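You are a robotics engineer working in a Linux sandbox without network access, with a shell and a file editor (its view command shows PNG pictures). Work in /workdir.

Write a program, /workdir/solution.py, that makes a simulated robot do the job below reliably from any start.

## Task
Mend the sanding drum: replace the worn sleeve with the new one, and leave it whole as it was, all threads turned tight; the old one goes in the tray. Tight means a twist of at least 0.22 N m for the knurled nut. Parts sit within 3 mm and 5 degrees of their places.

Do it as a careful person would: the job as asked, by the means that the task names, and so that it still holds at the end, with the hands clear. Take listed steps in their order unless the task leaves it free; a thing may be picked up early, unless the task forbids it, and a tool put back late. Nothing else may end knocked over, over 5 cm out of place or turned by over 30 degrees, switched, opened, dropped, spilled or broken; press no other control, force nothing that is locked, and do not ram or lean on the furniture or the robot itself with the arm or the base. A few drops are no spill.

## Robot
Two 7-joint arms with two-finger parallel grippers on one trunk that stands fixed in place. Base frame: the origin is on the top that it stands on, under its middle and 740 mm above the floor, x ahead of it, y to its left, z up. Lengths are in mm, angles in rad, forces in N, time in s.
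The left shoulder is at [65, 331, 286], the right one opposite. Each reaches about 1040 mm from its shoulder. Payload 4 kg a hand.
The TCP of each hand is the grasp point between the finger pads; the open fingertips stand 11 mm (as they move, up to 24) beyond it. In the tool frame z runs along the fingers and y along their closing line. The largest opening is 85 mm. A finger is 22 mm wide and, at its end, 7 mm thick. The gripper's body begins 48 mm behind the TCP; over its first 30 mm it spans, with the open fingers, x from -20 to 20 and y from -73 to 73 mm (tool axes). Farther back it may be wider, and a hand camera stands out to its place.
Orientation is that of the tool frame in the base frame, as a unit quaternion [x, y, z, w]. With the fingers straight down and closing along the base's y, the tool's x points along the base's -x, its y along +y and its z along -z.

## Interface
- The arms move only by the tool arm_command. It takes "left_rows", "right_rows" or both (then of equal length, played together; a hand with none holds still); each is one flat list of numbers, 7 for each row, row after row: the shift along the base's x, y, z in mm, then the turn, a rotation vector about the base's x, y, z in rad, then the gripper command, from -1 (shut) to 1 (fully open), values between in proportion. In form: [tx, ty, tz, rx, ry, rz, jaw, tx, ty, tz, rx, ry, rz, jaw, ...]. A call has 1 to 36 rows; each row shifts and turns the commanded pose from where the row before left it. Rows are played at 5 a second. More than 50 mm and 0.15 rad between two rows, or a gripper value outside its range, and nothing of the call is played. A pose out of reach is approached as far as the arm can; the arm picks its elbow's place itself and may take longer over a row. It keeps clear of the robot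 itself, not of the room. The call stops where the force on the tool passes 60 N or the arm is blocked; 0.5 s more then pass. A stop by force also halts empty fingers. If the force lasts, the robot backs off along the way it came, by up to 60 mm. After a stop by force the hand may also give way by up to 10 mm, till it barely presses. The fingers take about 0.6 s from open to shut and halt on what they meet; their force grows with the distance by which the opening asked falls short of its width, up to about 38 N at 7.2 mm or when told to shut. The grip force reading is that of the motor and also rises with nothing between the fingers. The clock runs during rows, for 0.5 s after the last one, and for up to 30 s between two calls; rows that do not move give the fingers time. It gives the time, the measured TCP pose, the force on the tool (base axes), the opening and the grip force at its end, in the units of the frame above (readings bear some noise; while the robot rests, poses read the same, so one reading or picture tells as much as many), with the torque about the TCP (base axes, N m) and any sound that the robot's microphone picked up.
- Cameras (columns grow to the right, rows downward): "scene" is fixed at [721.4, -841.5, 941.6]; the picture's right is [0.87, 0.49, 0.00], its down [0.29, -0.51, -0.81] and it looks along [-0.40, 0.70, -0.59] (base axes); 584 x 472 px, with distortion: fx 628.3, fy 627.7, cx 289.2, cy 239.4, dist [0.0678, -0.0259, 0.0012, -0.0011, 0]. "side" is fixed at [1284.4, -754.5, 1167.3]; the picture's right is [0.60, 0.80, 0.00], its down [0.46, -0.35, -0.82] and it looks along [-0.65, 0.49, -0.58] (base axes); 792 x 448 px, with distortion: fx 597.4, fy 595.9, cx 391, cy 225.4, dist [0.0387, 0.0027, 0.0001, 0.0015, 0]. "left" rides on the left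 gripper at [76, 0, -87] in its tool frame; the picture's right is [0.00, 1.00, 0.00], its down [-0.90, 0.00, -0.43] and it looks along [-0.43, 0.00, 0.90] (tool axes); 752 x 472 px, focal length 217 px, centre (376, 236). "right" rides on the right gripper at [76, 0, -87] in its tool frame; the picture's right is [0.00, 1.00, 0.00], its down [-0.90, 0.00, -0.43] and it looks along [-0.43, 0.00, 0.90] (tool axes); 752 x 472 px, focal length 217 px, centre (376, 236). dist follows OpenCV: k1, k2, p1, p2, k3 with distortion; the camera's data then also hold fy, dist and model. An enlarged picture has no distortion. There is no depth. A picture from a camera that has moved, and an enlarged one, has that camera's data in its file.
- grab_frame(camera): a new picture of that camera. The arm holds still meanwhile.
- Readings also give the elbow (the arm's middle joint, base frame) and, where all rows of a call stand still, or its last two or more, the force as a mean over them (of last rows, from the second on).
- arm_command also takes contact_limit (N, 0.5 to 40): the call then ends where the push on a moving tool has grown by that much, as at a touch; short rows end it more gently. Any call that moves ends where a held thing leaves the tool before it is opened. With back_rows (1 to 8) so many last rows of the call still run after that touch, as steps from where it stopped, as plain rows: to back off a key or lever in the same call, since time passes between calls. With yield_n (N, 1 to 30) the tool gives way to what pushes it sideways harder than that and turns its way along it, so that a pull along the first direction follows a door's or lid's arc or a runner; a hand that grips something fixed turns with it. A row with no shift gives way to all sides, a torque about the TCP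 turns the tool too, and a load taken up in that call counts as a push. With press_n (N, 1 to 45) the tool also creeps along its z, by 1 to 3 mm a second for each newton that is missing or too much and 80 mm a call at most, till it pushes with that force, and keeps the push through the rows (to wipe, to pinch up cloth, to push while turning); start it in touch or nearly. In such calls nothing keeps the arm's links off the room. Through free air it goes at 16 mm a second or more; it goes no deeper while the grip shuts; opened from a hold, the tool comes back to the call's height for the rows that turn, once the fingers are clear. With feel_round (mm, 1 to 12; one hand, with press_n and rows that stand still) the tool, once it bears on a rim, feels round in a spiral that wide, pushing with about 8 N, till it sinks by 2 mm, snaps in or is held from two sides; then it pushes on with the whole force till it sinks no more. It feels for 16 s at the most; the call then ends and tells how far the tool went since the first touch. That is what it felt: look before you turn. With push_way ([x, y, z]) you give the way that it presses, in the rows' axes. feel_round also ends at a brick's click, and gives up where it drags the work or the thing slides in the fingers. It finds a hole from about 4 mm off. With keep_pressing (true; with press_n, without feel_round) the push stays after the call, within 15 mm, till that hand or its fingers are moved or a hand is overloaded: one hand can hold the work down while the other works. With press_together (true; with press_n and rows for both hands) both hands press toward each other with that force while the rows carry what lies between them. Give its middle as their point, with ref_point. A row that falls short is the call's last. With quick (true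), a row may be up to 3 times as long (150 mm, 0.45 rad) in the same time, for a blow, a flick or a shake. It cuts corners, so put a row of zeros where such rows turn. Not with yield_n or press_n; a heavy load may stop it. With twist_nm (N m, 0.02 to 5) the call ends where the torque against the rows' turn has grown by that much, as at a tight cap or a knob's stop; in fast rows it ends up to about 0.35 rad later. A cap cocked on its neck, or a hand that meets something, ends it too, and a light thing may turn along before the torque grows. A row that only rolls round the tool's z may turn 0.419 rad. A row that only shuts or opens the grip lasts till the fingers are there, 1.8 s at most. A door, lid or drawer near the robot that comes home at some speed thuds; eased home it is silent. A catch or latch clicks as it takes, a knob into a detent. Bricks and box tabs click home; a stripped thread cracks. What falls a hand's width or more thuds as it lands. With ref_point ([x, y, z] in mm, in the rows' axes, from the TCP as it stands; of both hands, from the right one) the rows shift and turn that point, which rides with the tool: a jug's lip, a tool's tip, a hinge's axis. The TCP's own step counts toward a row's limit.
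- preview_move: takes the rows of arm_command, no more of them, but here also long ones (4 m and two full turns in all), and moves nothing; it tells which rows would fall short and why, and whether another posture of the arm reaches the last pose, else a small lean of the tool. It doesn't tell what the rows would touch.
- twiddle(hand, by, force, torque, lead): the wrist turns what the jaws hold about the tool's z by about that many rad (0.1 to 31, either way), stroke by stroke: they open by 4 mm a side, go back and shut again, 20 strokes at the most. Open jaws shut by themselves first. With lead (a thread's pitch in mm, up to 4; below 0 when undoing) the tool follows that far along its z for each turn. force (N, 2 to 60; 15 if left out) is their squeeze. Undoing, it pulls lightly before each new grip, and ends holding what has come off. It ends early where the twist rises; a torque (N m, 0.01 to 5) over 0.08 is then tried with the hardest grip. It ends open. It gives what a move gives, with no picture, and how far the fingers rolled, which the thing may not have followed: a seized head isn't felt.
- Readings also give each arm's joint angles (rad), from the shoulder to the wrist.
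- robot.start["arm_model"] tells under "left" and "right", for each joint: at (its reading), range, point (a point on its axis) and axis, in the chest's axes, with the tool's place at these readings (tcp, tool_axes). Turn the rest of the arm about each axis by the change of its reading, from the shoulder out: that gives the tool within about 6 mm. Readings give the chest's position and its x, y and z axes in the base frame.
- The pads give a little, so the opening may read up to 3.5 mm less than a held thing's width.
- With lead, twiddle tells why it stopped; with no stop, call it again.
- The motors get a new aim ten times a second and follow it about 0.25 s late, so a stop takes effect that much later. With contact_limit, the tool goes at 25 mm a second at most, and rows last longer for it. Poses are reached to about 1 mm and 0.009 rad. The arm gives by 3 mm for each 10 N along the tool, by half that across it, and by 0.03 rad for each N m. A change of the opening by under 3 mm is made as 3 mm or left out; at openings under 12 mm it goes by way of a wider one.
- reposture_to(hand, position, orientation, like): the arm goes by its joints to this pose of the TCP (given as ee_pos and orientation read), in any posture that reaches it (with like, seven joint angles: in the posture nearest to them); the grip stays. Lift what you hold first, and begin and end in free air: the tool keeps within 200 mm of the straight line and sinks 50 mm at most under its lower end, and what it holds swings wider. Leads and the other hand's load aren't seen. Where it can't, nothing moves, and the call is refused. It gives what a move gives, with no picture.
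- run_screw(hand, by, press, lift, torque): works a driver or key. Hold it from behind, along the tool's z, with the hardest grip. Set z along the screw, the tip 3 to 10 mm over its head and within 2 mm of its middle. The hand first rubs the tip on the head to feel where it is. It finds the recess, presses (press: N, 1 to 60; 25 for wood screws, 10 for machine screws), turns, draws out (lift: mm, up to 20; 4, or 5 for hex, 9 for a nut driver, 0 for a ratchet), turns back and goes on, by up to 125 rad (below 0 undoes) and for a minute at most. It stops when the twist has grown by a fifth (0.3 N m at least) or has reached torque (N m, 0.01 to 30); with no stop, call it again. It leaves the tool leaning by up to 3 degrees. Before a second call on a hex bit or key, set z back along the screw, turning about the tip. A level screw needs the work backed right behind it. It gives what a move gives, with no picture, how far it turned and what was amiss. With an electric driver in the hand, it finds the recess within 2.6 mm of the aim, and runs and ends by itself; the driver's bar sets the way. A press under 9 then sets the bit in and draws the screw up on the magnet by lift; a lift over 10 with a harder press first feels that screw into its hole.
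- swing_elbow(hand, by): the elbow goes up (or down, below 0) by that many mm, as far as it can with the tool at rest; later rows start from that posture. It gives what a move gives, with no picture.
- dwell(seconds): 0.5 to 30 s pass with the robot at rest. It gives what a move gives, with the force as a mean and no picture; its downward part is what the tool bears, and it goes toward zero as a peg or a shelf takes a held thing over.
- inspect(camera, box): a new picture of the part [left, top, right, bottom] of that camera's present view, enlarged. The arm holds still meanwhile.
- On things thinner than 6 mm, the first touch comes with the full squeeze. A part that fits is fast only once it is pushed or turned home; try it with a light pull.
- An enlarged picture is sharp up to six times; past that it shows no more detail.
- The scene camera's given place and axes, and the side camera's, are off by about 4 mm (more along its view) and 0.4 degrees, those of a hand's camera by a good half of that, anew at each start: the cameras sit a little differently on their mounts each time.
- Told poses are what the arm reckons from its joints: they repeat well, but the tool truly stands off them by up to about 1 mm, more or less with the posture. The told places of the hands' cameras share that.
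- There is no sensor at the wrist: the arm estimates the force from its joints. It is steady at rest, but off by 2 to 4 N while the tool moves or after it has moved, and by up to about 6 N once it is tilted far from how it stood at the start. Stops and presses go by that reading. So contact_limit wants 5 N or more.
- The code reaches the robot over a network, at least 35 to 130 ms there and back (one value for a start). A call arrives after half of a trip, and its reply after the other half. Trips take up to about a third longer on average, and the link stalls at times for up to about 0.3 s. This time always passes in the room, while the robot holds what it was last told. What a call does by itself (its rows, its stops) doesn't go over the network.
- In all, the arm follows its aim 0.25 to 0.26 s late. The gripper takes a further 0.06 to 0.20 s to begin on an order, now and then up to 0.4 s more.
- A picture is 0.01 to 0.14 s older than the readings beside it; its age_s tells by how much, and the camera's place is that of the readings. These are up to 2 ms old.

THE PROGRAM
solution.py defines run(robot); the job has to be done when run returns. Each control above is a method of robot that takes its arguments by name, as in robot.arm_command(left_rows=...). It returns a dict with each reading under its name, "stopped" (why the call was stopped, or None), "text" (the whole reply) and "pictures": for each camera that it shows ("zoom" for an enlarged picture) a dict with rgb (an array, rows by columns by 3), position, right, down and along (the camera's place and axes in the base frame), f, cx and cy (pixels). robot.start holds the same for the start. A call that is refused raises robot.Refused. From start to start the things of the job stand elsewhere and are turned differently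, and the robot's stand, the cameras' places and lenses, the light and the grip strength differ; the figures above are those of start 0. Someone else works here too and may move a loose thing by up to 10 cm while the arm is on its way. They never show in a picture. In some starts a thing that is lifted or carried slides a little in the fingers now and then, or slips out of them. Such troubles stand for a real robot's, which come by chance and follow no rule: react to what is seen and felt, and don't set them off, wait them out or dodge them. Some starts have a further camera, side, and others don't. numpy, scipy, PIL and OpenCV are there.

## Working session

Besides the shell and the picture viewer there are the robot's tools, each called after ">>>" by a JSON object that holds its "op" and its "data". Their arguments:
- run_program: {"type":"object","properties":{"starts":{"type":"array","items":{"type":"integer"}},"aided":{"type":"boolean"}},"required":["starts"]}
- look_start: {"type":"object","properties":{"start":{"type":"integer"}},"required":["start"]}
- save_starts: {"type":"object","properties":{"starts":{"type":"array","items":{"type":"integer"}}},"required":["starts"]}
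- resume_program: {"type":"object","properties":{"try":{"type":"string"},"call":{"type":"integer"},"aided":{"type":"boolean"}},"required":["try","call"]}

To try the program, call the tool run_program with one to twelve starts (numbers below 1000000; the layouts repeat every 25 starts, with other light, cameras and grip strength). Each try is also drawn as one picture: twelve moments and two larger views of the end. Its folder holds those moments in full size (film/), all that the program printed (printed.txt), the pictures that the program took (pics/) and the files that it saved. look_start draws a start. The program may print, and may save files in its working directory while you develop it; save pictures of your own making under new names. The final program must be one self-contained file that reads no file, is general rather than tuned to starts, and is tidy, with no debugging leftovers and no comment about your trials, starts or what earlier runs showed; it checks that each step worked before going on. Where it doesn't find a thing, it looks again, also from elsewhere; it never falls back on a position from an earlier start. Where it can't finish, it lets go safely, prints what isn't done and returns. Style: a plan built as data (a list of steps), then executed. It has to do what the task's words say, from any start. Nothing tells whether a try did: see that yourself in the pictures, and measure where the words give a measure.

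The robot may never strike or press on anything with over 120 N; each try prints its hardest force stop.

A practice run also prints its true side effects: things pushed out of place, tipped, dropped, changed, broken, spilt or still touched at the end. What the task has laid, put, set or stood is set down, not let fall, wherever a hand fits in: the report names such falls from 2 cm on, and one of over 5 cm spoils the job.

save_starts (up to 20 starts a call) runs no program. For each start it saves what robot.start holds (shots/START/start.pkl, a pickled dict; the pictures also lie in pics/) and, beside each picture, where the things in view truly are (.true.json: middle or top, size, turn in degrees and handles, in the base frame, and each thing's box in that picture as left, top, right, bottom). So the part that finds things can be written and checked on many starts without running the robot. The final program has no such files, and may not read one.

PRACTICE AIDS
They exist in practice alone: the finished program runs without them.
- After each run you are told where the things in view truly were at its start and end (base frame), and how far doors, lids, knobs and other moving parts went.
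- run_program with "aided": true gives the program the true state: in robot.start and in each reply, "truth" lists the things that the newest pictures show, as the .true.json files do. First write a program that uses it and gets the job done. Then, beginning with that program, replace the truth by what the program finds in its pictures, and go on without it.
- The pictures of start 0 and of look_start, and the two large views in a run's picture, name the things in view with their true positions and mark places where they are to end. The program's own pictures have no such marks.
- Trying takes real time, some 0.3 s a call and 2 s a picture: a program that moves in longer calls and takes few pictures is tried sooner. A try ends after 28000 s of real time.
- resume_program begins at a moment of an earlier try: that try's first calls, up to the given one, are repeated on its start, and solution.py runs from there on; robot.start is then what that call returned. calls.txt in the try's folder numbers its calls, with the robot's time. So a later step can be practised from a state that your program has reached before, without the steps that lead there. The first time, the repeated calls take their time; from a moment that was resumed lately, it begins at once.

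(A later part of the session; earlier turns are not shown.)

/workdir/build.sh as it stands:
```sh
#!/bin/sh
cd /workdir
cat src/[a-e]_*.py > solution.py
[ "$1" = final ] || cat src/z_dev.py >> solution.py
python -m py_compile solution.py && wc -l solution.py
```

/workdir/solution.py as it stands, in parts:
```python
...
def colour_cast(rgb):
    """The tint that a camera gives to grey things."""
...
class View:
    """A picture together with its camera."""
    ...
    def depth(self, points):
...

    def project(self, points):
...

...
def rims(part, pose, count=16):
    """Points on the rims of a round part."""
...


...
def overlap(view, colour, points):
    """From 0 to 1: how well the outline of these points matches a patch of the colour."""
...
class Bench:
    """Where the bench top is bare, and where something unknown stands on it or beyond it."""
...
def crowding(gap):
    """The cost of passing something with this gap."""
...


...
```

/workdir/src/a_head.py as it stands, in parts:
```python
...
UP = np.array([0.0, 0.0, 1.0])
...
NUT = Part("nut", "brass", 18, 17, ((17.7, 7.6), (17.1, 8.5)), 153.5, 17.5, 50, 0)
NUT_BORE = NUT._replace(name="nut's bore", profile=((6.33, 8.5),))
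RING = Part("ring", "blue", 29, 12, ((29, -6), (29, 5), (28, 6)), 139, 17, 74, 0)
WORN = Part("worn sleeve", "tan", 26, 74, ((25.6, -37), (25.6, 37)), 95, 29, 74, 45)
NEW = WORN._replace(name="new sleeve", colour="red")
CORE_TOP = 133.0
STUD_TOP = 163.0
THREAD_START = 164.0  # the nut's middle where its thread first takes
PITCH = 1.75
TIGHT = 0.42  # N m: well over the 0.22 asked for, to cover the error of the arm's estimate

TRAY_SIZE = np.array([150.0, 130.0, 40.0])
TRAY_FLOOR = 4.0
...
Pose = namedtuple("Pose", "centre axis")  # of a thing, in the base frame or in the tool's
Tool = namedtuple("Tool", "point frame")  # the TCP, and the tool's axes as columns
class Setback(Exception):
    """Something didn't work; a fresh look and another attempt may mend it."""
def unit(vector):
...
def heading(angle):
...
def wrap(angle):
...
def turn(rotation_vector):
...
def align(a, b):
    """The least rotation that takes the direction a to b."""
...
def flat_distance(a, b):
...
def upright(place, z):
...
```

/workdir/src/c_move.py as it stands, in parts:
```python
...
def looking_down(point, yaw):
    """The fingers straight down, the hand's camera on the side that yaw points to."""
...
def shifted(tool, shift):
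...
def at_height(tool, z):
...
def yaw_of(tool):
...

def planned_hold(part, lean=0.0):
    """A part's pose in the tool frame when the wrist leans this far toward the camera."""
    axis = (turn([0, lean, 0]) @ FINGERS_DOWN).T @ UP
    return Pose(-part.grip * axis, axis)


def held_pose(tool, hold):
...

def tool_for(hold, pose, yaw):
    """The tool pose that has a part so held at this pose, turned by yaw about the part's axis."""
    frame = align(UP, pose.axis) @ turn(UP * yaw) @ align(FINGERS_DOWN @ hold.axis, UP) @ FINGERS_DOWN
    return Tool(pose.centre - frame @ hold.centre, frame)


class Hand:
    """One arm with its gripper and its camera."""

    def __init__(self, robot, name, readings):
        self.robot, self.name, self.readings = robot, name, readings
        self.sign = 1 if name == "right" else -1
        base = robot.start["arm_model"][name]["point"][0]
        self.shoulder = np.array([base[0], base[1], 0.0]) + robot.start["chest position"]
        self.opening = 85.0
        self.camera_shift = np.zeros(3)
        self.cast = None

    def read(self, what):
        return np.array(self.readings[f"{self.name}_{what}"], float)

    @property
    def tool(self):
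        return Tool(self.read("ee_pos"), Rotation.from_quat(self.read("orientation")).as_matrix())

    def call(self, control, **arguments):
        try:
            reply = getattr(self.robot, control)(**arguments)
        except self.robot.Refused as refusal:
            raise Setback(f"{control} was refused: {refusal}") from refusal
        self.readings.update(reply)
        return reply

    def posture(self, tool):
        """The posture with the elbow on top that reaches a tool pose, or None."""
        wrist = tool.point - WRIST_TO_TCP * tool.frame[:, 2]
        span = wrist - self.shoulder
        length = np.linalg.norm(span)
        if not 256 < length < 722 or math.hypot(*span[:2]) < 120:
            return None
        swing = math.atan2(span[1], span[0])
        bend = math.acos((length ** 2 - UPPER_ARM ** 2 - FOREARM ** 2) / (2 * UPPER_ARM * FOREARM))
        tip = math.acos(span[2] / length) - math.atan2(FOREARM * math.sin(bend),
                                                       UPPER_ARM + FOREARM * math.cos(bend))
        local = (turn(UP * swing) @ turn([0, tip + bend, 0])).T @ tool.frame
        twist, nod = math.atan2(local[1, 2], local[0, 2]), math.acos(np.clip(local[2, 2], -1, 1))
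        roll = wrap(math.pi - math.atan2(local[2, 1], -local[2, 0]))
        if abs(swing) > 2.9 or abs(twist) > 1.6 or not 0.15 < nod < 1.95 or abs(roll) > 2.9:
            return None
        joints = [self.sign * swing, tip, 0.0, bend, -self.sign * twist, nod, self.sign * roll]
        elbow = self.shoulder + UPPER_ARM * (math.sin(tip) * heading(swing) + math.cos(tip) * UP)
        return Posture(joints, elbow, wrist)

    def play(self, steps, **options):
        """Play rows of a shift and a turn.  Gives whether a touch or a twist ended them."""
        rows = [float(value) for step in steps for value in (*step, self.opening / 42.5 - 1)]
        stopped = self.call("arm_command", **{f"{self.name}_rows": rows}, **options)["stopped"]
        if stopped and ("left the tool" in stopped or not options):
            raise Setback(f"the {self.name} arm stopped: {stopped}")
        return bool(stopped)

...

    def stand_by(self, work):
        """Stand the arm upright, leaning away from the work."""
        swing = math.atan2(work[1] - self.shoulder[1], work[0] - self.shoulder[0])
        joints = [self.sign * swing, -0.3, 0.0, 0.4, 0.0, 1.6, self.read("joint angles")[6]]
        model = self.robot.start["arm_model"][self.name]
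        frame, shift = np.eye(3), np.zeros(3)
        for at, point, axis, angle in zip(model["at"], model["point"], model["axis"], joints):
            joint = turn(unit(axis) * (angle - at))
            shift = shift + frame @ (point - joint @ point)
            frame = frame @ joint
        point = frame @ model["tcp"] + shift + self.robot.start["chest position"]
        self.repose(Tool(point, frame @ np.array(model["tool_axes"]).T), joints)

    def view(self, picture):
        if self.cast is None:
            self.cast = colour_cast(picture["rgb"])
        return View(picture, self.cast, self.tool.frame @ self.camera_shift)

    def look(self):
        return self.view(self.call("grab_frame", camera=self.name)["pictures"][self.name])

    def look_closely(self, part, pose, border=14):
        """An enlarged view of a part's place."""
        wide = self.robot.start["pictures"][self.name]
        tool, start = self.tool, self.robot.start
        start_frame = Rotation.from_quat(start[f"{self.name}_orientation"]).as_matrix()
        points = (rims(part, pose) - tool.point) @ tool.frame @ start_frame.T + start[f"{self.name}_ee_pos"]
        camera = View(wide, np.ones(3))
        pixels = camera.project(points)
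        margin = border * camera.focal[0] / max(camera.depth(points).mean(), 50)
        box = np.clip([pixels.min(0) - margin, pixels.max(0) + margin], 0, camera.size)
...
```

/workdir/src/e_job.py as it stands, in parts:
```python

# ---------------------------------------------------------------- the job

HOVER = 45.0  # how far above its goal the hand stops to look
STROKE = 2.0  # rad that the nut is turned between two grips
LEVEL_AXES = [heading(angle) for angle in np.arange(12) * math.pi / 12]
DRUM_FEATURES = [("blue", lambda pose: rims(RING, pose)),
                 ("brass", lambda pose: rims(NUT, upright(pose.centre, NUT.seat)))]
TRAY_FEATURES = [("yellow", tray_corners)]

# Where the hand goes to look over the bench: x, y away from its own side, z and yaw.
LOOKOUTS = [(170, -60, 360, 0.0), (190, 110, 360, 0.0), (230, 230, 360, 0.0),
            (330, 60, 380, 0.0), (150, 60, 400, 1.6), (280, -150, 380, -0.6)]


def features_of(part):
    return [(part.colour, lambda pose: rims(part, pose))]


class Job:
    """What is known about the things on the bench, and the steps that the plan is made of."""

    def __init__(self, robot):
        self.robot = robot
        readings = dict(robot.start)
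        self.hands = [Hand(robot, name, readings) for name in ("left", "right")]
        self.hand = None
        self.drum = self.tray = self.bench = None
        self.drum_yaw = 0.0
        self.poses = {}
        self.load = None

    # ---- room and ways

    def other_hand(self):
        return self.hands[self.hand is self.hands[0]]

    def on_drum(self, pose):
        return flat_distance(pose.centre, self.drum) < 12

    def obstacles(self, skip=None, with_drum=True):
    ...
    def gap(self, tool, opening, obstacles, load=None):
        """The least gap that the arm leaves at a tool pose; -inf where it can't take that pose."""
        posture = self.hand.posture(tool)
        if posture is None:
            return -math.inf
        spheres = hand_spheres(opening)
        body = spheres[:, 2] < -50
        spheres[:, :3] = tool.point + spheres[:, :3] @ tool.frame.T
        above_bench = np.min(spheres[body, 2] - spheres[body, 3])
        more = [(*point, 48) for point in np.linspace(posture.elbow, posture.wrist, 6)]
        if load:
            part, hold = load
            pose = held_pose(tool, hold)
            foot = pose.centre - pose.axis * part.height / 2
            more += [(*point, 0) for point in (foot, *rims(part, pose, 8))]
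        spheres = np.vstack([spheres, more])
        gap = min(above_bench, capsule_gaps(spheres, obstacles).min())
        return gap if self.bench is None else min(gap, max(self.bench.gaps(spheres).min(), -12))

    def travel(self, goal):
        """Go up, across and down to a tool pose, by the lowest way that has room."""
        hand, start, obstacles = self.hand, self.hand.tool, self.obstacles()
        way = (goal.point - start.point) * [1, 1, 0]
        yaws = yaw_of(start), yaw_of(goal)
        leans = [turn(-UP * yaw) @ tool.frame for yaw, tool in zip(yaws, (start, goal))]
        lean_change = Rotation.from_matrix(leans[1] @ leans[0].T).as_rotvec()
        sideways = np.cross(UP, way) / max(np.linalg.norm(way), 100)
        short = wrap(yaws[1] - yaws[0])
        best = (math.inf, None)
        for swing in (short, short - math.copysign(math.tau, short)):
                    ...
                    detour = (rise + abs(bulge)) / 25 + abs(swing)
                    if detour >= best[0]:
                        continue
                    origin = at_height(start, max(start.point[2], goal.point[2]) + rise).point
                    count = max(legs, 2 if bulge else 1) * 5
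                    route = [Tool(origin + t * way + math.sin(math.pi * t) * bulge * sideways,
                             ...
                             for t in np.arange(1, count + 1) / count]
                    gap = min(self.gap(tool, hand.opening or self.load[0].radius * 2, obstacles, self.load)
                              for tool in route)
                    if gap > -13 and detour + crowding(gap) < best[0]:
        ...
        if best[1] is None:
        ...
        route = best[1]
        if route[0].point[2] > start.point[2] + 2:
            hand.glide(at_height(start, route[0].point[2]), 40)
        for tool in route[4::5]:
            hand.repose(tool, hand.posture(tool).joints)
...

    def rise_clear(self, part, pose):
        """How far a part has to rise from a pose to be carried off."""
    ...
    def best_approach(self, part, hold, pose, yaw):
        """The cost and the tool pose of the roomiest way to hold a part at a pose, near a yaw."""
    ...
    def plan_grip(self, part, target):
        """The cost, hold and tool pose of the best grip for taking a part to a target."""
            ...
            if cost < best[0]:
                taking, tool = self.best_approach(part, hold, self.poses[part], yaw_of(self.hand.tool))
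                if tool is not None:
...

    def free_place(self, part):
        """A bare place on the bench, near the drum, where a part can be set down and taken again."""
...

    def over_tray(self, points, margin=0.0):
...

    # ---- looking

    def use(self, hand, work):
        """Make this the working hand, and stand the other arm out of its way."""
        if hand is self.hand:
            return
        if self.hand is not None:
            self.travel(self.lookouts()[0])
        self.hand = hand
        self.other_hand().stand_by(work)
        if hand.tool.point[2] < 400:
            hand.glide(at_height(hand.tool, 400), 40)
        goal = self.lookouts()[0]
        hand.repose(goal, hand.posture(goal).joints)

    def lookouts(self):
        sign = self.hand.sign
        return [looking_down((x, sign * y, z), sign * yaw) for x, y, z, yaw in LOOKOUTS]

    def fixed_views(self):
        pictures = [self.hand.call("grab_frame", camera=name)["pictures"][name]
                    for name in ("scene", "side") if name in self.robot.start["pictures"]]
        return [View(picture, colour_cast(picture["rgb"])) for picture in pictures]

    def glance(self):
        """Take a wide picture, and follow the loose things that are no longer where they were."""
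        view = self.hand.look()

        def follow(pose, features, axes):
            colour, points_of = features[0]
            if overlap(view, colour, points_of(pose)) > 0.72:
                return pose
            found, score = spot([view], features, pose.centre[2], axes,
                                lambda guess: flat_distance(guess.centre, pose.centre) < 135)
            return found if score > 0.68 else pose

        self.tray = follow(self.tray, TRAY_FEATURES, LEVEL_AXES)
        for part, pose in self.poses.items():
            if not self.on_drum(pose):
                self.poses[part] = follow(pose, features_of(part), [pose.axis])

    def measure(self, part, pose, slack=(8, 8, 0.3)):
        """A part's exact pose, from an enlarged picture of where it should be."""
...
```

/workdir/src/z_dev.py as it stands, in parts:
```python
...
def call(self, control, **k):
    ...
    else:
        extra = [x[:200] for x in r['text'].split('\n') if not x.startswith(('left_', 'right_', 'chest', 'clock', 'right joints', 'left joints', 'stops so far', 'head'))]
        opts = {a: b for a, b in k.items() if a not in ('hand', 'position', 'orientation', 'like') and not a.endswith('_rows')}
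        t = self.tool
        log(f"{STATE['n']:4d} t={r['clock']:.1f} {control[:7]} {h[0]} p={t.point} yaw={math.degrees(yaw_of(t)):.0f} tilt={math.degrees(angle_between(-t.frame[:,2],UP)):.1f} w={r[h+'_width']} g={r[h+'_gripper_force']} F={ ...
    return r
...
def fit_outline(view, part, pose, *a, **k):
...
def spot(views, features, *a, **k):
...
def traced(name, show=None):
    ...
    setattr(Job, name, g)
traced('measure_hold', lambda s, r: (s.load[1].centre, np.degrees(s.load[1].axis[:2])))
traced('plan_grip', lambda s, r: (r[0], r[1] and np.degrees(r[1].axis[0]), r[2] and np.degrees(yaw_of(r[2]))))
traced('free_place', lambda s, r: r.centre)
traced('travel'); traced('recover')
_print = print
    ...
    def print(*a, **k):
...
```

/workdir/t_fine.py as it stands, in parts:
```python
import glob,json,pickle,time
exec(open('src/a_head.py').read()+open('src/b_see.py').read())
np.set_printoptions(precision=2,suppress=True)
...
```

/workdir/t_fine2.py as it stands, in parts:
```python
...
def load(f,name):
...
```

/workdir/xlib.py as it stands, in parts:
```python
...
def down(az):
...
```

View /workdir/runs/018_start0/film.png

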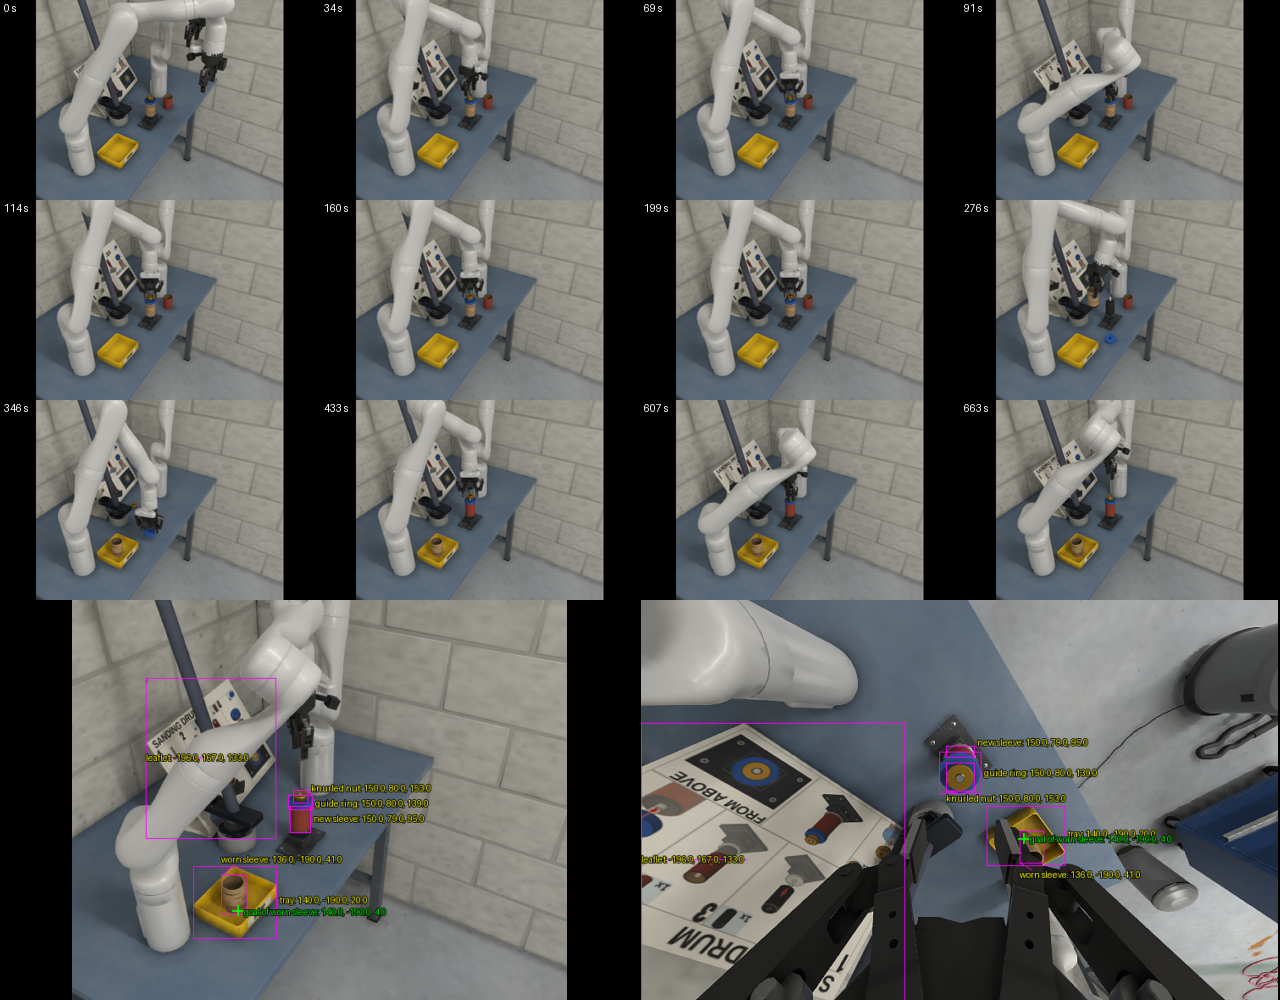

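```bash
cd /workdir && cp -r src src_v1 && python - <<'E'
import re
s=open('src/c_move.py').read()
a=s.index('class Hand:')
head=s[:a]
head=head.replace('''def tool_for(hold, pose, yaw):''','''def hold_of(tool, pose):
    return Pose((pose.centre - tool.point) @ tool.frame, pose.axis @ tool.frame)


def tool_for(hold, pose, yaw):''')
head=head.replace('''def planned_hold(''','''def way_between(start, goal):
    """The shift and the turn from one tool pose to another, as six numbers."""
    return np.append(goal.point - start.point, Rotation.from_matrix(goal.frame @ start.frame.T).as_rotvec())


def planned_hold(''')
posture=s[s.index('    def posture('):s.index('    def play(')]
stand=s[s.index('    def stand_by('):s.index('    def view(')]
body='''class Hand:
    """One arm with its gripper and its camera."""

    def __init__(self, robot, name, readings):
        self.robot, self.name, self.readings = robot, name, readings
        self.sign = 1 if name == "right" else -1
        base = robot.start["arm_model"][name]["point"][0]
        self.shoulder = np.array([base[0], base[1], 0.0]) + robot.start["chest position"]
        self.aim = self.tool  # the commanded pose, from which the next rows start
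        self.opening = 85.0
        picture = robot.start["pictures"][name]
        mount = {key: picture[key] @ self.aim.frame for key in ("right", "down", "along")}
        mount["position"] = (picture["position"] - self.aim.point) @ self.aim.frame
        self.cast = colour_cast(picture["rgb"])
        self.camera = View({**picture, **mount}, self.cast)  # in the tool frame
        self.camera_shift = np.zeros(3)

    def read(self, what):
        return np.array(self.readings[f"{self.name}_{what}"], float)

    @property
    def tool(self):
        return Tool(self.read("ee_pos"), Rotation.from_quat(self.read("orientation")).as_matrix())

    def call(self, control, **arguments):
        try:
            reply = getattr(self.robot, control)(**arguments)
        except self.robot.Refused as refusal:
            raise Setback(f"{control} was refused: {refusal}") from refusal
        self.readings.update(reply)
        return reply

'''+posture+'''    def play(self, steps, opening=None, **options):
        """Set the opening, then play rows of a shift and a turn.  Gives whether a touch ended them."""
        if opening is not None:
            self.opening, steps = opening, [np.zeros(6), *steps]
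        rows = [float(value) for step in steps for value in (*step, self.opening / 42.5 - 1)]
        stopped = self.call("arm_command", **{f"{self.name}_rows": rows}, **options)["stopped"]
        for step in steps:
            self.aim = Tool(self.aim.point + step[:3], turn(step[3:]) @ self.aim.frame)
        if stopped or "press_n" in options:
            self.aim = self.tool
        if stopped and ("left the tool" in stopped or not options):
            raise Setback(f"the {self.name} arm stopped: {stopped}")
        return bool(stopped)

    def set_opening(self, opening):
        if opening != self.opening:
            self.play([], opening)

    def glide(self, goal, step=25.0, **options):
        """Go to a tool pose in a straight line."""
        way = way_between(self.aim, goal)
        count = math.ceil(max(np.linalg.norm(way[:3]) / step, np.linalg.norm(way[3:]) / 0.14, 0.1))
        count = min(count, 35)
        stopped = self.play([way / count] * count, **options)
        if not stopped and np.linalg.norm(self.tool.point - goal.point) > 8:
            raise Setback(f"the {self.name} arm fell short of its aim")
        return stopped

    def feel_to(self, z, limit=7.0, step=4.0):
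        """Go straight up or down to a height, unless something resists first.  Gives whether it did."""
        start = self.aim
        stopped = self.glide(at_height(start, z), step, contact_limit=limit)
        if stopped:
            self.aim = at_height(start, self.tool.point[2])
        return stopped

    def rise_to(self, z, step=30.0):
        if self.aim.point[2] < z - 2:
            self.glide(at_height(self.aim, z), step)

    def swivel(self, goal, opening):
        """Set the opening, then roll about the vertical to a tool pose that is otherwise close by."""
        angle = wrap(yaw_of(goal) - yaw_of(self.aim))
        count = math.ceil(abs(angle) / 0.401)
        rolled = Tool(self.aim.point, turn(UP * angle) @ self.aim.frame)
        rolls = [np.append(np.zeros(3), UP * angle / count) for _ in range(count)]
        self.play([*rolls, way_between(rolled, goal)], opening)

    def twiddle(self, torque):
        """Turn clockwise by a stroke.  Gives whether the twist rose to the torque."""
        reply = self.call("twiddle", hand=self.name, by=STROKE, force=20, torque=torque, lead=PITCH)
        self.aim, self.opening = self.tool, float(self.read("width"))
        return "rose to the torque" in reply["text"]

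    def repose(self, goal, joints):
        """Go to a tool pose by the joints, into the posture nearest to the given one."""
        reply = self.call("reposture_to", hand=self.name, position=goal.point.tolist(),
                          orientation=Rotation.from_matrix(goal.frame).as_quat().tolist(),
                          like=[float(angle) for angle in joints])
        self.aim = self.tool if reply["stopped"] else goal
        if reply["stopped"]:
            raise Setback(f"the {self.name} arm stopped: {reply['stopped']}")

'''+stand+'''    def view(self, picture):
        return View(picture, self.cast, self.tool.frame @ self.camera_shift)

    def look(self):
        return self.view(self.call("grab_frame", camera=self.name)["pictures"][self.name])

    def look_closely(self, part, pose, border=16):
        """An enlarged view of a part's place."""
        points = rims(part, hold_of(self.tool, pose))
        pixels = self.camera.project(points)
        margin = border * self.camera.focal[0] / max(self.camera.depth(points).mean(), 50)
        box = np.clip([pixels.min(0) - margin, pixels.max(0) + margin], 0, self.camera.size)
        if np.min(box[1] - box[0]) < 10:
            raise Setback(f"the {part.name} is out of sight")
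        reply = self.call("inspect", camera=self.name, box=[int(v) for v in box.ravel()])
        return self.view(reply["pictures"]["zoom"])
'''
open('src/c_move.py','w').write(head+body)

s=open('src/a_head.py').read()
s=s.replace('''TIGHT = 0.42''','''STROKE = 2.0  # rad that the nut is turned between two grips
LEAD = PITCH * STROKE / math.tau
LIGHT_SQUEEZE = 32.5  # an opening at which the fingers slip on the nut before it is tight
TIGHT = 0.40''')
open('src/a_head.py','w').write(s)

s=open('src/e_job.py').read()
room=s[s.index('    # ---- room and ways'):s.index('    # ---- looking')]
room=room.replace('''            part, hold = load
            pose = held_pose(tool, hold)''','''            part, pose = load.part, held_pose(tool, load.hold)''')
room=room.replace('hand, start, obstacles = self.hand, self.hand.tool, self.obstacles()','hand, start, obstacles = self.hand, self.hand.aim, self.obstacles()')
room=room.replace('''                    gap = min(self.gap(tool, hand.opening or self.load[0].radius * 2, obstacles, self.load)
                              for tool in route)''','''                    gap = min(self.gap(tool, hand.read("width"), obstacles, self.load) for tool in route)''')
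room=room.replace('''        if route[0].point[2] > start.point[2] + 2:
            hand.glide(at_height(start, route[0].point[2]), 40)
''','''        hand.rise_to(route[0].point[2])
''')
room=room.replace('yaw_of(self.hand.tool)','yaw_of(self.hand.aim)')
new='''

# ---------------------------------------------------------------- the job

HOVER = 45.0  # how far above its goal the hand stops to look
CRUISE = 205.0  # the height at which the empty hand passes over the drum
ATTEMPTS = 8
LEVEL_AXES = [heading(angle) for angle in np.arange(12) * math.pi / 12]
DRUM_FEATURES = [("blue", lambda pose: rims(RING, pose)),
                 ("brass", lambda pose: rims(NUT, upright(pose.centre, NUT.seat)))]
TRAY_FEATURES = [("yellow", tray_corners)]

# Where the hand goes to look over the bench: x, y away from its own side, z and yaw.
LOOKOUTS = [(170, -60, 360, 0.0), (190, 110, 360, 0.0), (230, 230, 360, 0.0),
            (330, 60, 380, 0.0), (150, 60, 400, 1.6), (280, -150, 380, -0.6)]

# A part in the fingers.  hold: its pose in the tool frame; bias: what the camera makes of
# the squeeze and of the pads' mirror images, as a false change of that pose.
Load = namedtuple("Load", "part hold bias")


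def features_of(part):
    return [(part.colour, lambda pose: rims(part, pose))]


class Job:
    """What is known about the things on the bench, and the steps that the plan is made of."""

    def __init__(self, robot):
        self.robot = robot
        readings = dict(robot.start)
        self.hands = [Hand(robot, name, readings) for name in ("left", "right")]
        self.hand = self.worker = None
        self.drum = self.tray = self.bench = None
        self.drum_yaw = 0.0
        self.poses = {}
        self.load = None

'''+room+'''    def use(self, hand, work):
        """Make this the hand that moves, and stand the other arm out of its way."""
        if hand is self.hand:
            return
        if self.hand is not None:
            self.travel(self.lookouts()[0])
        self.hand = hand
        self.other_hand().stand_by(work)
        hand.rise_to(400)
        goal = self.lookouts()[0]
        hand.repose(goal, hand.posture(goal).joints)

    # ---- looking

    def lookouts(self):
        sign = self.hand.sign
        return [looking_down((x, sign * y, z), sign * yaw) for x, y, z, yaw in LOOKOUTS]

    def look_from(self, lookouts):
        """Take a view from each lookout that can be reached."""
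        for lookout in lookouts:
            try:
                self.travel(lookout)
            except Setback:
                continue
            yield self.hand.look()

    def fixed_views(self):
        pictures = [self.hand.call("grab_frame", camera=name)["pictures"][name]
                    for name in ("scene", "side") if name in self.robot.start["pictures"]]
        return [View(picture, colour_cast(picture["rgb"])) for picture in pictures]

    def glance(self):
        """Take a wide picture, and follow the loose things that are no longer where they were."""
        view, moved = self.hand.look(), []

        def follow(name, pose, features, axes):
            colour, points_of = features[0]
            before = overlap(view, colour, points_of(pose))
            if before < 0.72:
                found, score = spot([view], features, pose.centre[2], axes, lambda guess: (
                    flat_distance(guess.centre, pose.centre) < 135 and not self.on_drum(guess)))
                if score > max(0.68, before + 0.15) and flat_distance(found.centre, pose.centre) > 10:
                    moved.append(name)
                    return found
            return pose

        self.tray = follow("tray", self.tray, TRAY_FEATURES, LEVEL_AXES)
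        for part, pose in self.poses.items():
            if not self.on_drum(pose):
                self.poses[part] = follow(part.name, pose, features_of(part), [pose.axis])
        if moved:
            raise Setback(f"the {' and the '.join(moved)} moved")

    def best_sighting(self, part, views):
        """The pose that the views agree on best, of those that a part can come to rest in."""
        others = [pose for pose in self.poses.values() if not self.on_drum(pose)]

        def apart(pose):
            return flat_distance(pose.centre, self.drum) > 35 and all(
                flat_distance(pose.centre, other.centre) > 25 for other in others)

        on_top = (CORE_TOP if part.height > 30 else STUD_TOP) + part.height / 2
        ways = [(part.height / 2, [UP], apart), (part.radius, LEVEL_AXES, apart)]
        ways += [(z, [UP], self.on_drum) for z in (part.seat, (part.seat + on_top) / 2, on_top)]
        return max((spot(views, features_of(part), *way) for way in ways), key=lambda found: found[1])

    def whereabouts(self, part):
        """A part's pose; one that has gone missing is looked for, first from where the hand is."""
        if part in self.poses:
            return self.poses[part]
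        here = self.hand.aim
        near = [looking_down(at_height(here, 300).point, yaw_of(here) + side) for side in (0, 1.1, -1.1)]
        far = sorted(self.lookouts(), key=lambda lookout: flat_distance(lookout.point, here.point))
        views = []
        for view in self.look_from(near + far):
            views += [view] if len(views) != 3 else [view, *self.fixed_views()]
            pose, score = self.best_sighting(part, views) if len(views) > 1 else (None, 0.0)
            if score > 0.72 - 0.02 * len(views):
                tray, score = spot(views, TRAY_FEATURES, TRAY_SIZE[2] / 2, LEVEL_AXES)
                self.tray = tray if score > 0.75 else self.tray
                if self.on_drum(pose):
                    self.travel(looking_down(self.drum + max(CRUISE, pose.centre[2] + 80) * UP, self.drum_yaw))
                    return self.locate(part, upright(self.drum, pose.centre[2]), (3, 3, 12), 0.1)
                self.poses[part] = Pose(pose.centre + TRAY_FLOOR * self.over_tray(pose.centre) * UP, pose.axis)
                return self.poses[part]
        raise Setback(f"the {part.name} was not found")

    def measure(self, part, pose, slack, tilt_slack=0.0):
        """A part's exact pose, from an enlarged picture of where it should be."""
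        found, share = fit_outline(self.hand.look_closely(part, pose), part, pose, slack, tilt_slack)
        if share < 0.55:
            raise Setback(f"the {part.name} is not where it was expected")
        return found

    def locate(self, part, pose, slack=(8, 8, 0.3), tilt_slack=0.0):
        """Measure a part and note its pose; if it isn't there, it counts as missing."""
        self.poses.pop(part, None)
        self.poses[part] = self.measure(part, pose, slack, tilt_slack)
        return self.poses[part]

    def see_hold(self, part, hold):
        """How the camera sees a part in the fingers: its middle and its axis as two rows, or None."""
        tool = self.hand.tool
        view = self.hand.look_closely(part, held_pose(tool, hold), 20)
        best = (0.5, None)
        for slide, tip in [(slide, tip) for tip in (0, 0.3, -0.3) for slide in (0, 9, 18)]:
            guess = held_pose(tool, Pose(hold.centre + slide * UP, turn([0, tip, 0]) @ hold.axis))
            pose, share = fit_outline(view, part, guess, (5, 5, 5), 0.1)
            if share > best[0]:
                best = (share + 0.1, pose)
            if share > 0.75:
                break
        pose = best[1]
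        if pose is not None and part is NUT:
            pose = fit_outline(view, NUT_BORE, pose, (2, 2, 2), 0.05, 1.5)[0]
        return pose and np.array(hold_of(tool, pose))

    def measure_hold(self):
        """See whether the load has slid in the fingers."""
        part, hold, bias = self.load
        seen = self.see_hold(part, hold)
        if seen is None:
            raise Setback(f"the {part.name} is not seen in the fingers")
        centre, axis = seen - bias
        self.load = Load(part, Pose(centre, unit(axis)), bias)

    # ---- handling

    def holds(self, part):
        return abs(self.hand.read("width") - 2 * part.radius + 1) < 4.5

    def check_grip(self, part):
        if not self.holds(part):
            raise Setback(f"the {part.name} is not in the fingers")

    def come_down_to(self, goal):
        """Go to a tool pose over the bench, with a look at what is there before going down."""
        self.travel(at_height(goal, max(goal.point[2], CRUISE + 40 * bool(self.load))))
        self.glance()
        self.hand.glide(goal, 30)

    def pick_up(self, part, target):
        hand, planned = self.hand, self.poses[part]
        _, hold, tool = self.plan_grip(part, target)
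        if hold is None:
            self.fetch(part)
            raise Setback(f"the {part.name} was out of reach")
        hand.set_opening(part.opening)
        if self.on_drum(planned):
            self.travel(at_height(tool, max(tool.point[2] + HOVER, CRUISE)))
        else:
            self.come_down_to(shifted(tool, (HOVER + 10 * self.over_tray(planned.centre)) * UP))
        pose = self.locate(part, planned, tilt_slack=0.15 * (planned.axis[2] < 0.99))
        tool = Tool(pose.centre, align(planned.axis, pose.axis) @ tool.frame)
        tool = shifted(tool, -tool.frame @ hold.centre)
        hand.glide(at_height(tool, hand.aim.point[2]))
        del self.poses[part]
        if hand.feel_to(tool.point[2], 9, 5):
            raise Setback(f"the fingers met something on the way to the {part.name}")
        hand.set_opening(part.squeeze)
        self.check_grip(part)
        self.lift(part, pose)

    def lift(self, part, pose):
        """Note how a part that has just been gripped at a pose is held, and raise it."""
        hand, in_plane = self.hand, np.array([1, 0, 1])
        centre, axis = np.array(hold_of(hand.tool, pose)) * in_plane  # the pads centre it
        hold = Pose(centre, unit(axis))
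        seen = self.see_hold(part, hold)
        self.load = Load(part, hold, 0.0 if seen is None else (seen - np.array(hold)) * in_plane)
        hand.rise_to(hand.aim.point[2] + self.rise_clear(part, pose), 12)
        self.check_grip(part)

    def fetch(self, part):
        """Have the other hand bring a part to where the working hand can take it."""
        if self.hand is self.worker and not self.on_drum(self.poses[part]):
            place = self.free_place(part)
            self.use(self.other_hand(), self.poses[part].centre)
            self.pick_up(part, place)
            self.set_down(place)

    def bring_over(self, target):
        """Carry the load to above a target.  Gives the tool pose that puts it there."""
        part, hand = self.load.part, self.hand
        _, tool = self.best_approach(part, self.load.hold, target, yaw_of(hand.aim))
        if tool is None:
            raise Setback(f"the place for the {part.name} can't be reached")
        hover = shifted(tool, (self.rise_clear(part, target) + 15 * self.over_tray(target.centre)) * UP)
        if self.on_drum(target):
            self.travel(hover)
        else:
            self.come_down_to(hover)
        self.check_grip(part)
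        self.measure_hold()
        tool = tool_for(self.load.hold, target, yaw_of(tool))
        hand.glide(at_height(tool, hand.aim.point[2]))
        return tool

    def let_go(self, pose):
        part, hand = self.load.part, self.hand
        hand.set_opening(part.opening)
        self.load = None
        hand.rise_to(max(hand.aim.point[2] + HOVER, CRUISE * self.on_drum(pose)), 20)
        self.locate(part, pose, (1, 1, 8) if self.on_drum(pose) else (8, 8, 0.3))

    def set_down(self, target):
        hand, tool = self.hand, self.bring_over(target)
        if not hand.feel_to(tool.point[2] - 8) or hand.tool.point[2] > tool.point[2] + 6:
            raise Setback(f"the {self.load.part.name} didn't come to rest where it should")
        self.let_go(target)

    def slide_on(self, target):
        """Put the load over the stud, or over the core, and down to its target."""
        hand, tool = self.hand, self.bring_over(target)
        for felt in range(3):
            if felt:
                hand.play([np.zeros(6)] * 5, press_n=10, feel_round=3, push_way=[0, 0, -1])
            hand.feel_to(tool.point[2] - 4)
            if hand.tool.point[2] < tool.point[2] + 2.5:
                self.let_go(target)
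                return
        raise Setback(f"the {self.load.part.name} didn't go on")

    def deliver(self, part, arrived, target, put):
        """Bring a part to where it has to go, from wherever it is now."""
        if self.load is None:
            pose = self.whereabouts(part)
            if arrived(pose):
                return
            if part is NUT and self.on_drum(pose):
                self.undo_nut()
            else:
                self.pick_up(part, target())
        put(target())
        if not arrived(self.poses[part]):
            raise Setback(f"the {part.name} is not in its place")

    # ---- turning the nut

    def at_nut(self, height, side):
        """The tool pose at the nut; side is -1 at a stroke's clockwise end, and 1 at the other."""
        return looking_down(self.drum + (height + NUT.grip) * UP, self.drum_yaw + side * STROKE / 2)

    def nut_height(self, expected):
        return self.locate(NUT, upright(self.drum, expected), (0.2, 0.2, 8)).centre[2]

    def reach_for_nut(self, side):
        """Put the open fingers round the nut.  Gives its height."""
        hand = self.hand
        hand.set_opening(NUT.opening)
        self.travel(at_height(self.at_nut(0, 0), CRUISE + 10))
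        height = self.nut_height(self.poses[NUT].centre[2])
        if hand.feel_to(height + NUT.grip, 9, 5):
            raise Setback("the fingers met something on the way to the nut")
        hand.swivel(self.at_nut(height, side), NUT.opening)
        return height

    def run_nut_down(self, height):
        """Spin the nut lightly to just above its seat, or till it sinks no more.  Gives its height."""
        while (strokes := min(6, int((height - NUT.seat - 0.5) / LEAD))) > 0:
            before = height
            for _ in range(strokes):
                height -= LEAD
                self.hand.swivel(self.at_nut(height, -1), LIGHT_SQUEEZE)
                self.hand.swivel(self.at_nut(height, 1), NUT.opening)
            height = self.nut_height(height)
            if before - height < 0.3 * strokes * LEAD:
                break
        return height

    # ---- the steps of the plan

    def survey(self):
        """Find the drum, the new sleeve and the tray, and see where the bench is free."""
        if self.hand is None:
            ys = [hand.tool.point[1] for hand in self.hands]
            self.use(self.hands[int(np.argmin(np.abs(ys)))], (120, 0.5 * np.mean(ys)))
        fixed, own = [], []
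        for view in self.look_from(self.lookouts()):
            own.append(view)
            if len(own) < 3:
                continue
            found = [spot(own + fixed, DRUM_FEATURES, RING.seat),
                     spot(own + fixed, features_of(NEW), NEW.height / 2),
                     spot(own + fixed, TRAY_FEATURES, TRAY_SIZE[2] / 2, LEVEL_AXES)]
            if min(score for _, score in found) > 0.5:
                break
            fixed = self.fixed_views()
        else:
            raise Setback("the drum, the new sleeve or the tray was not found")
        drum, self.poses[NEW], self.tray = (pose for pose, _ in found)
        self.drum = drum.centre * [1, 1, 0]
        self.bench = Bench(own, self.drum, self.obstacles())
        self.worker = max(self.hands, key=lambda hand: flat_distance(hand.shoulder, self.drum))
        self.use(self.worker, self.drum)

    def measure_drum(self):
        """See the ring from three sides: that gives the drum's axis and the camera's true place."""
        hand, obstacles = self.hand, self.obstacles(with_drum=False)

        def cost(yaw):
            return 0.3 * abs(yaw) + crowding(min(
                self.gap(looking_down(self.drum + z * UP, yaw + side * STROKE / 2), NUT.opening, obstacles)
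                for side in np.linspace(-1, 1, 7) for z in (170, 210)))

        self.drum_yaw = min(np.linspace(-3, 3, 41), key=cost)
        hand.set_opening(NUT.opening)
        hand.camera_shift = np.zeros(3)
        slopes, seen = [], []
        for side in (1, -1, 0):
            goal = at_height(self.at_nut(0, side), CRUISE)
            if not seen:
                self.travel(at_height(self.at_nut(0, 0), CRUISE))
            hand.swivel(goal, NUT.opening)
            ring = self.measure(RING, upright(self.drum, RING.seat), (10, 10, 5))
            slopes.append(np.hstack([np.eye(3)[:, :2], -hand.tool.frame]))
            seen.append(ring.centre - RING.seat * UP)
        slopes, seen = np.vstack(slopes), np.hstack(seen)
        fit = np.linalg.lstsq(slopes, seen, rcond=None)[0]
        if np.abs(slopes @ fit - seen).max() > 1.0:
            raise Setback("the views of the drum disagree")
        self.drum, hand.camera_shift = np.append(fit[:2], 0), fit[2:]
        for part in (WORN, RING, NUT):
            self.poses[part] = upright(self.drum, part.seat)

    def undo_nut(self):
        """Turn the nut anticlockwise till a light pull lifts it off."""
        if self.load or not self.on_drum(self.whereabouts(NUT)):
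            return
        hand, height = self.hand, self.reach_for_nut(-1)
        for stroke in range(1, 41):
            height = min(height + LEAD, THREAD_START)
            hand.swivel(self.at_nut(height, 1), NUT.squeeze)
            self.poses[NUT] = upright(self.drum, height)
            self.check_grip(NUT)
            if height > THREAD_START - 0.5:
                del self.poses[NUT]
                if not hand.feel_to(height + NUT.grip + 7, 7, 2) and hand.tool.point[2] > height + NUT.grip + 4:
                    self.lift(NUT, held_pose(hand.tool, planned_hold(NUT)))
                    return
            hand.swivel(self.at_nut(height, -1), NUT.opening)
            if stroke % 6 == 0:
                height = self.nut_height(height)
        raise Setback("the nut doesn't come off")

    def set_aside(self, part):
        self.deliver(part, lambda pose: not (self.on_drum(pose) or self.over_tray(pose.centre)),
                     lambda: self.free_place(part), self.set_down)

    def put_in_tray(self, part):
        self.deliver(part, lambda pose: self.over_tray(pose.centre, 20),
                     lambda: upright(self.tray.centre, TRAY_FLOOR + part.height / 2), self.set_down)

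    def fit(self, part):
        target = upright(self.drum, THREAD_START if part is NUT else part.seat)

        def seated(pose):
            return self.on_drum(pose) and pose.centre[2] < target.centre[2] + 2.5 and pose.axis[2] > 0.99

        self.deliver(part, seated, lambda: target, self.slide_on)

    def tighten_nut(self):
        """Run the nut down and turn it on till it stands the twist asked for."""
        self.fit(NUT)
        hand, height = self.hand, self.run_nut_down(self.reach_for_nut(1))
        for _ in range(6):
            tight = hand.twiddle(TIGHT)
            hand.swivel(self.at_nut(height, 1), NUT.opening)
            before, height = height, self.nut_height(height)
            if height < NUT.seat + 1.2:
                if tight:
                    return
            elif tight or before - height < 0.2:
                hand.rise_to(CRUISE)
                self.undo_nut()
                raise Setback("the nut didn't run down, and has been taken off again")
        raise Setback("the nut doesn't get tight")

    def finish(self):
        """Draw the hand back, and see that the worn sleeve is still in the tray."""
        if self.load is None and WORN in self.poses:
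            self.travel(looking_down(self.tray.centre * [1, 1, 0] + 300 * UP, self.drum_yaw))
            self.glance()
        self.put_in_tray(WORN)
        self.hand.rise_to(300)

    # ---- when a step fails

    def recover(self, regrip):
        """Get into free air, with the load if it is still held; with regrip, set that down."""
        hand = self.hand
        if hand is None:
            return
        if self.load and not self.holds(self.load.part):
            self.load = None
        if self.load is None:
            hand.set_opening(min(85.0, max(hand.opening, float(hand.read("width")) + 14)))
        hand.rise_to(CRUISE + 45 * bool(self.load), 15)
        if self.load and (regrip or hand is not self.worker):
            self.put_down_anyhow()
        self.use(self.worker or hand, self.drum)

    def put_down_anyhow(self):
        """Lower the load on to a free place till it touches, however it sits in the fingers."""
        hand, (part, hold, _) = self.hand, self.load
        place = self.free_place(part)
        _, tool = self.best_approach(part, planned_hold(part), place, yaw_of(hand.aim))
        self.travel(shifted(tool, (HOVER + 20) * UP))
        hand.feel_to(tool.point[2] - 8)
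        hand.set_opening(part.opening)
        self.load = None
        hand.rise_to(CRUISE, 20)

    def attempt(self, what, step, *arguments):
        """Carry out a step, trying again after each setback.  Gives whether it worked."""
        for count in range(ATTEMPTS):
            try:
                if count:
                    self.recover(regrip=count % 3 == 0)
                step(self, *arguments)
                return True
            except Setback as setback:
                print(f"Setback while trying to {what}: {setback}.")
        return False


PLAN = [
    ("find the drum, the new sleeve and the tray", Job.survey),
    ("measure the drum", Job.measure_drum),
    ("undo the nut", Job.undo_nut),
    ("set the nut aside", Job.set_aside, NUT),
    ("set the ring aside", Job.set_aside, RING),
    ("put the worn sleeve in the tray", Job.put_in_tray, WORN),
    ("fit the new sleeve", Job.fit, NEW),
    ("put the ring back", Job.fit, RING),
    ("put the nut back", Job.fit, NUT),
    ("tighten the nut", Job.tighten_nut),
    ("check the tray and clear the hand away", Job.finish),
]


def run(robot):
    job = Job(robot)
    for number, (what, *step) in enumerate(PLAN):
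        if not job.attempt(what, *step):
            job.attempt("let go safely", Job.recover, True)
            print("Not done: " + "; ".join(left[0] for left in PLAN[number:]) + ".")
            return
        print(f"Done: {what}.")
'''
open('src/e_job.py','w').write(new)

s=open('src/z_dev.py').read()
s=s.replace("traced('measure_hold', lambda s, r: (s.load[1].centre, np.degrees(s.load[1].axis[:2])))","traced('measure_hold', lambda s, r: (s.load[1].centre, np.degrees(s.load[1].axis[:2])))\ntraced('lift', lambda s, r: (s.load[1].centre, np.degrees(s.load[1].axis[:2]), 'bias', np.ravel(s.load[2])))\ntraced('whereabouts', lambda s, r: (r.centre, r.axis))")
s=s.replace('''traced('travel'); traced('recover')''','''traced('recover'); traced('fetch'); traced('put_down_anyhow')''')
s=s.replace('''p={t.point} yaw''','''p={t.point} yaw''')
s=s.replace('''[x[:200] for x in r['text']''','''[x[:130] for x in r['text']''')
open('src/z_dev.py','w').write(s)
E
./build.sh && python -m pyflakes solution.py 2>&1 | head; python - <<'E'
import pickle
d=pickle.load(open('/workdir/shots/0/start.pkl','rb'))
print({k:type(v) for k,v in d['pictures']['left'].items()})
E
```

```text
1319 solution.py
python3.13: No module named pyflakes
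{'position': <class 'numpy.ndarray'>, 'right': <class 'numpy.ndarray'>, 'down': <class 'numpy.ndarray'>, 'along': <class 'numpy.ndarray'>, 'f': <class 'float'>, 'cx': <class 'float'>, 'cy': <class 'float'>, 'age_s': <class 'float'>, 'rgb': <class 'numpy.ndarray'>}
```

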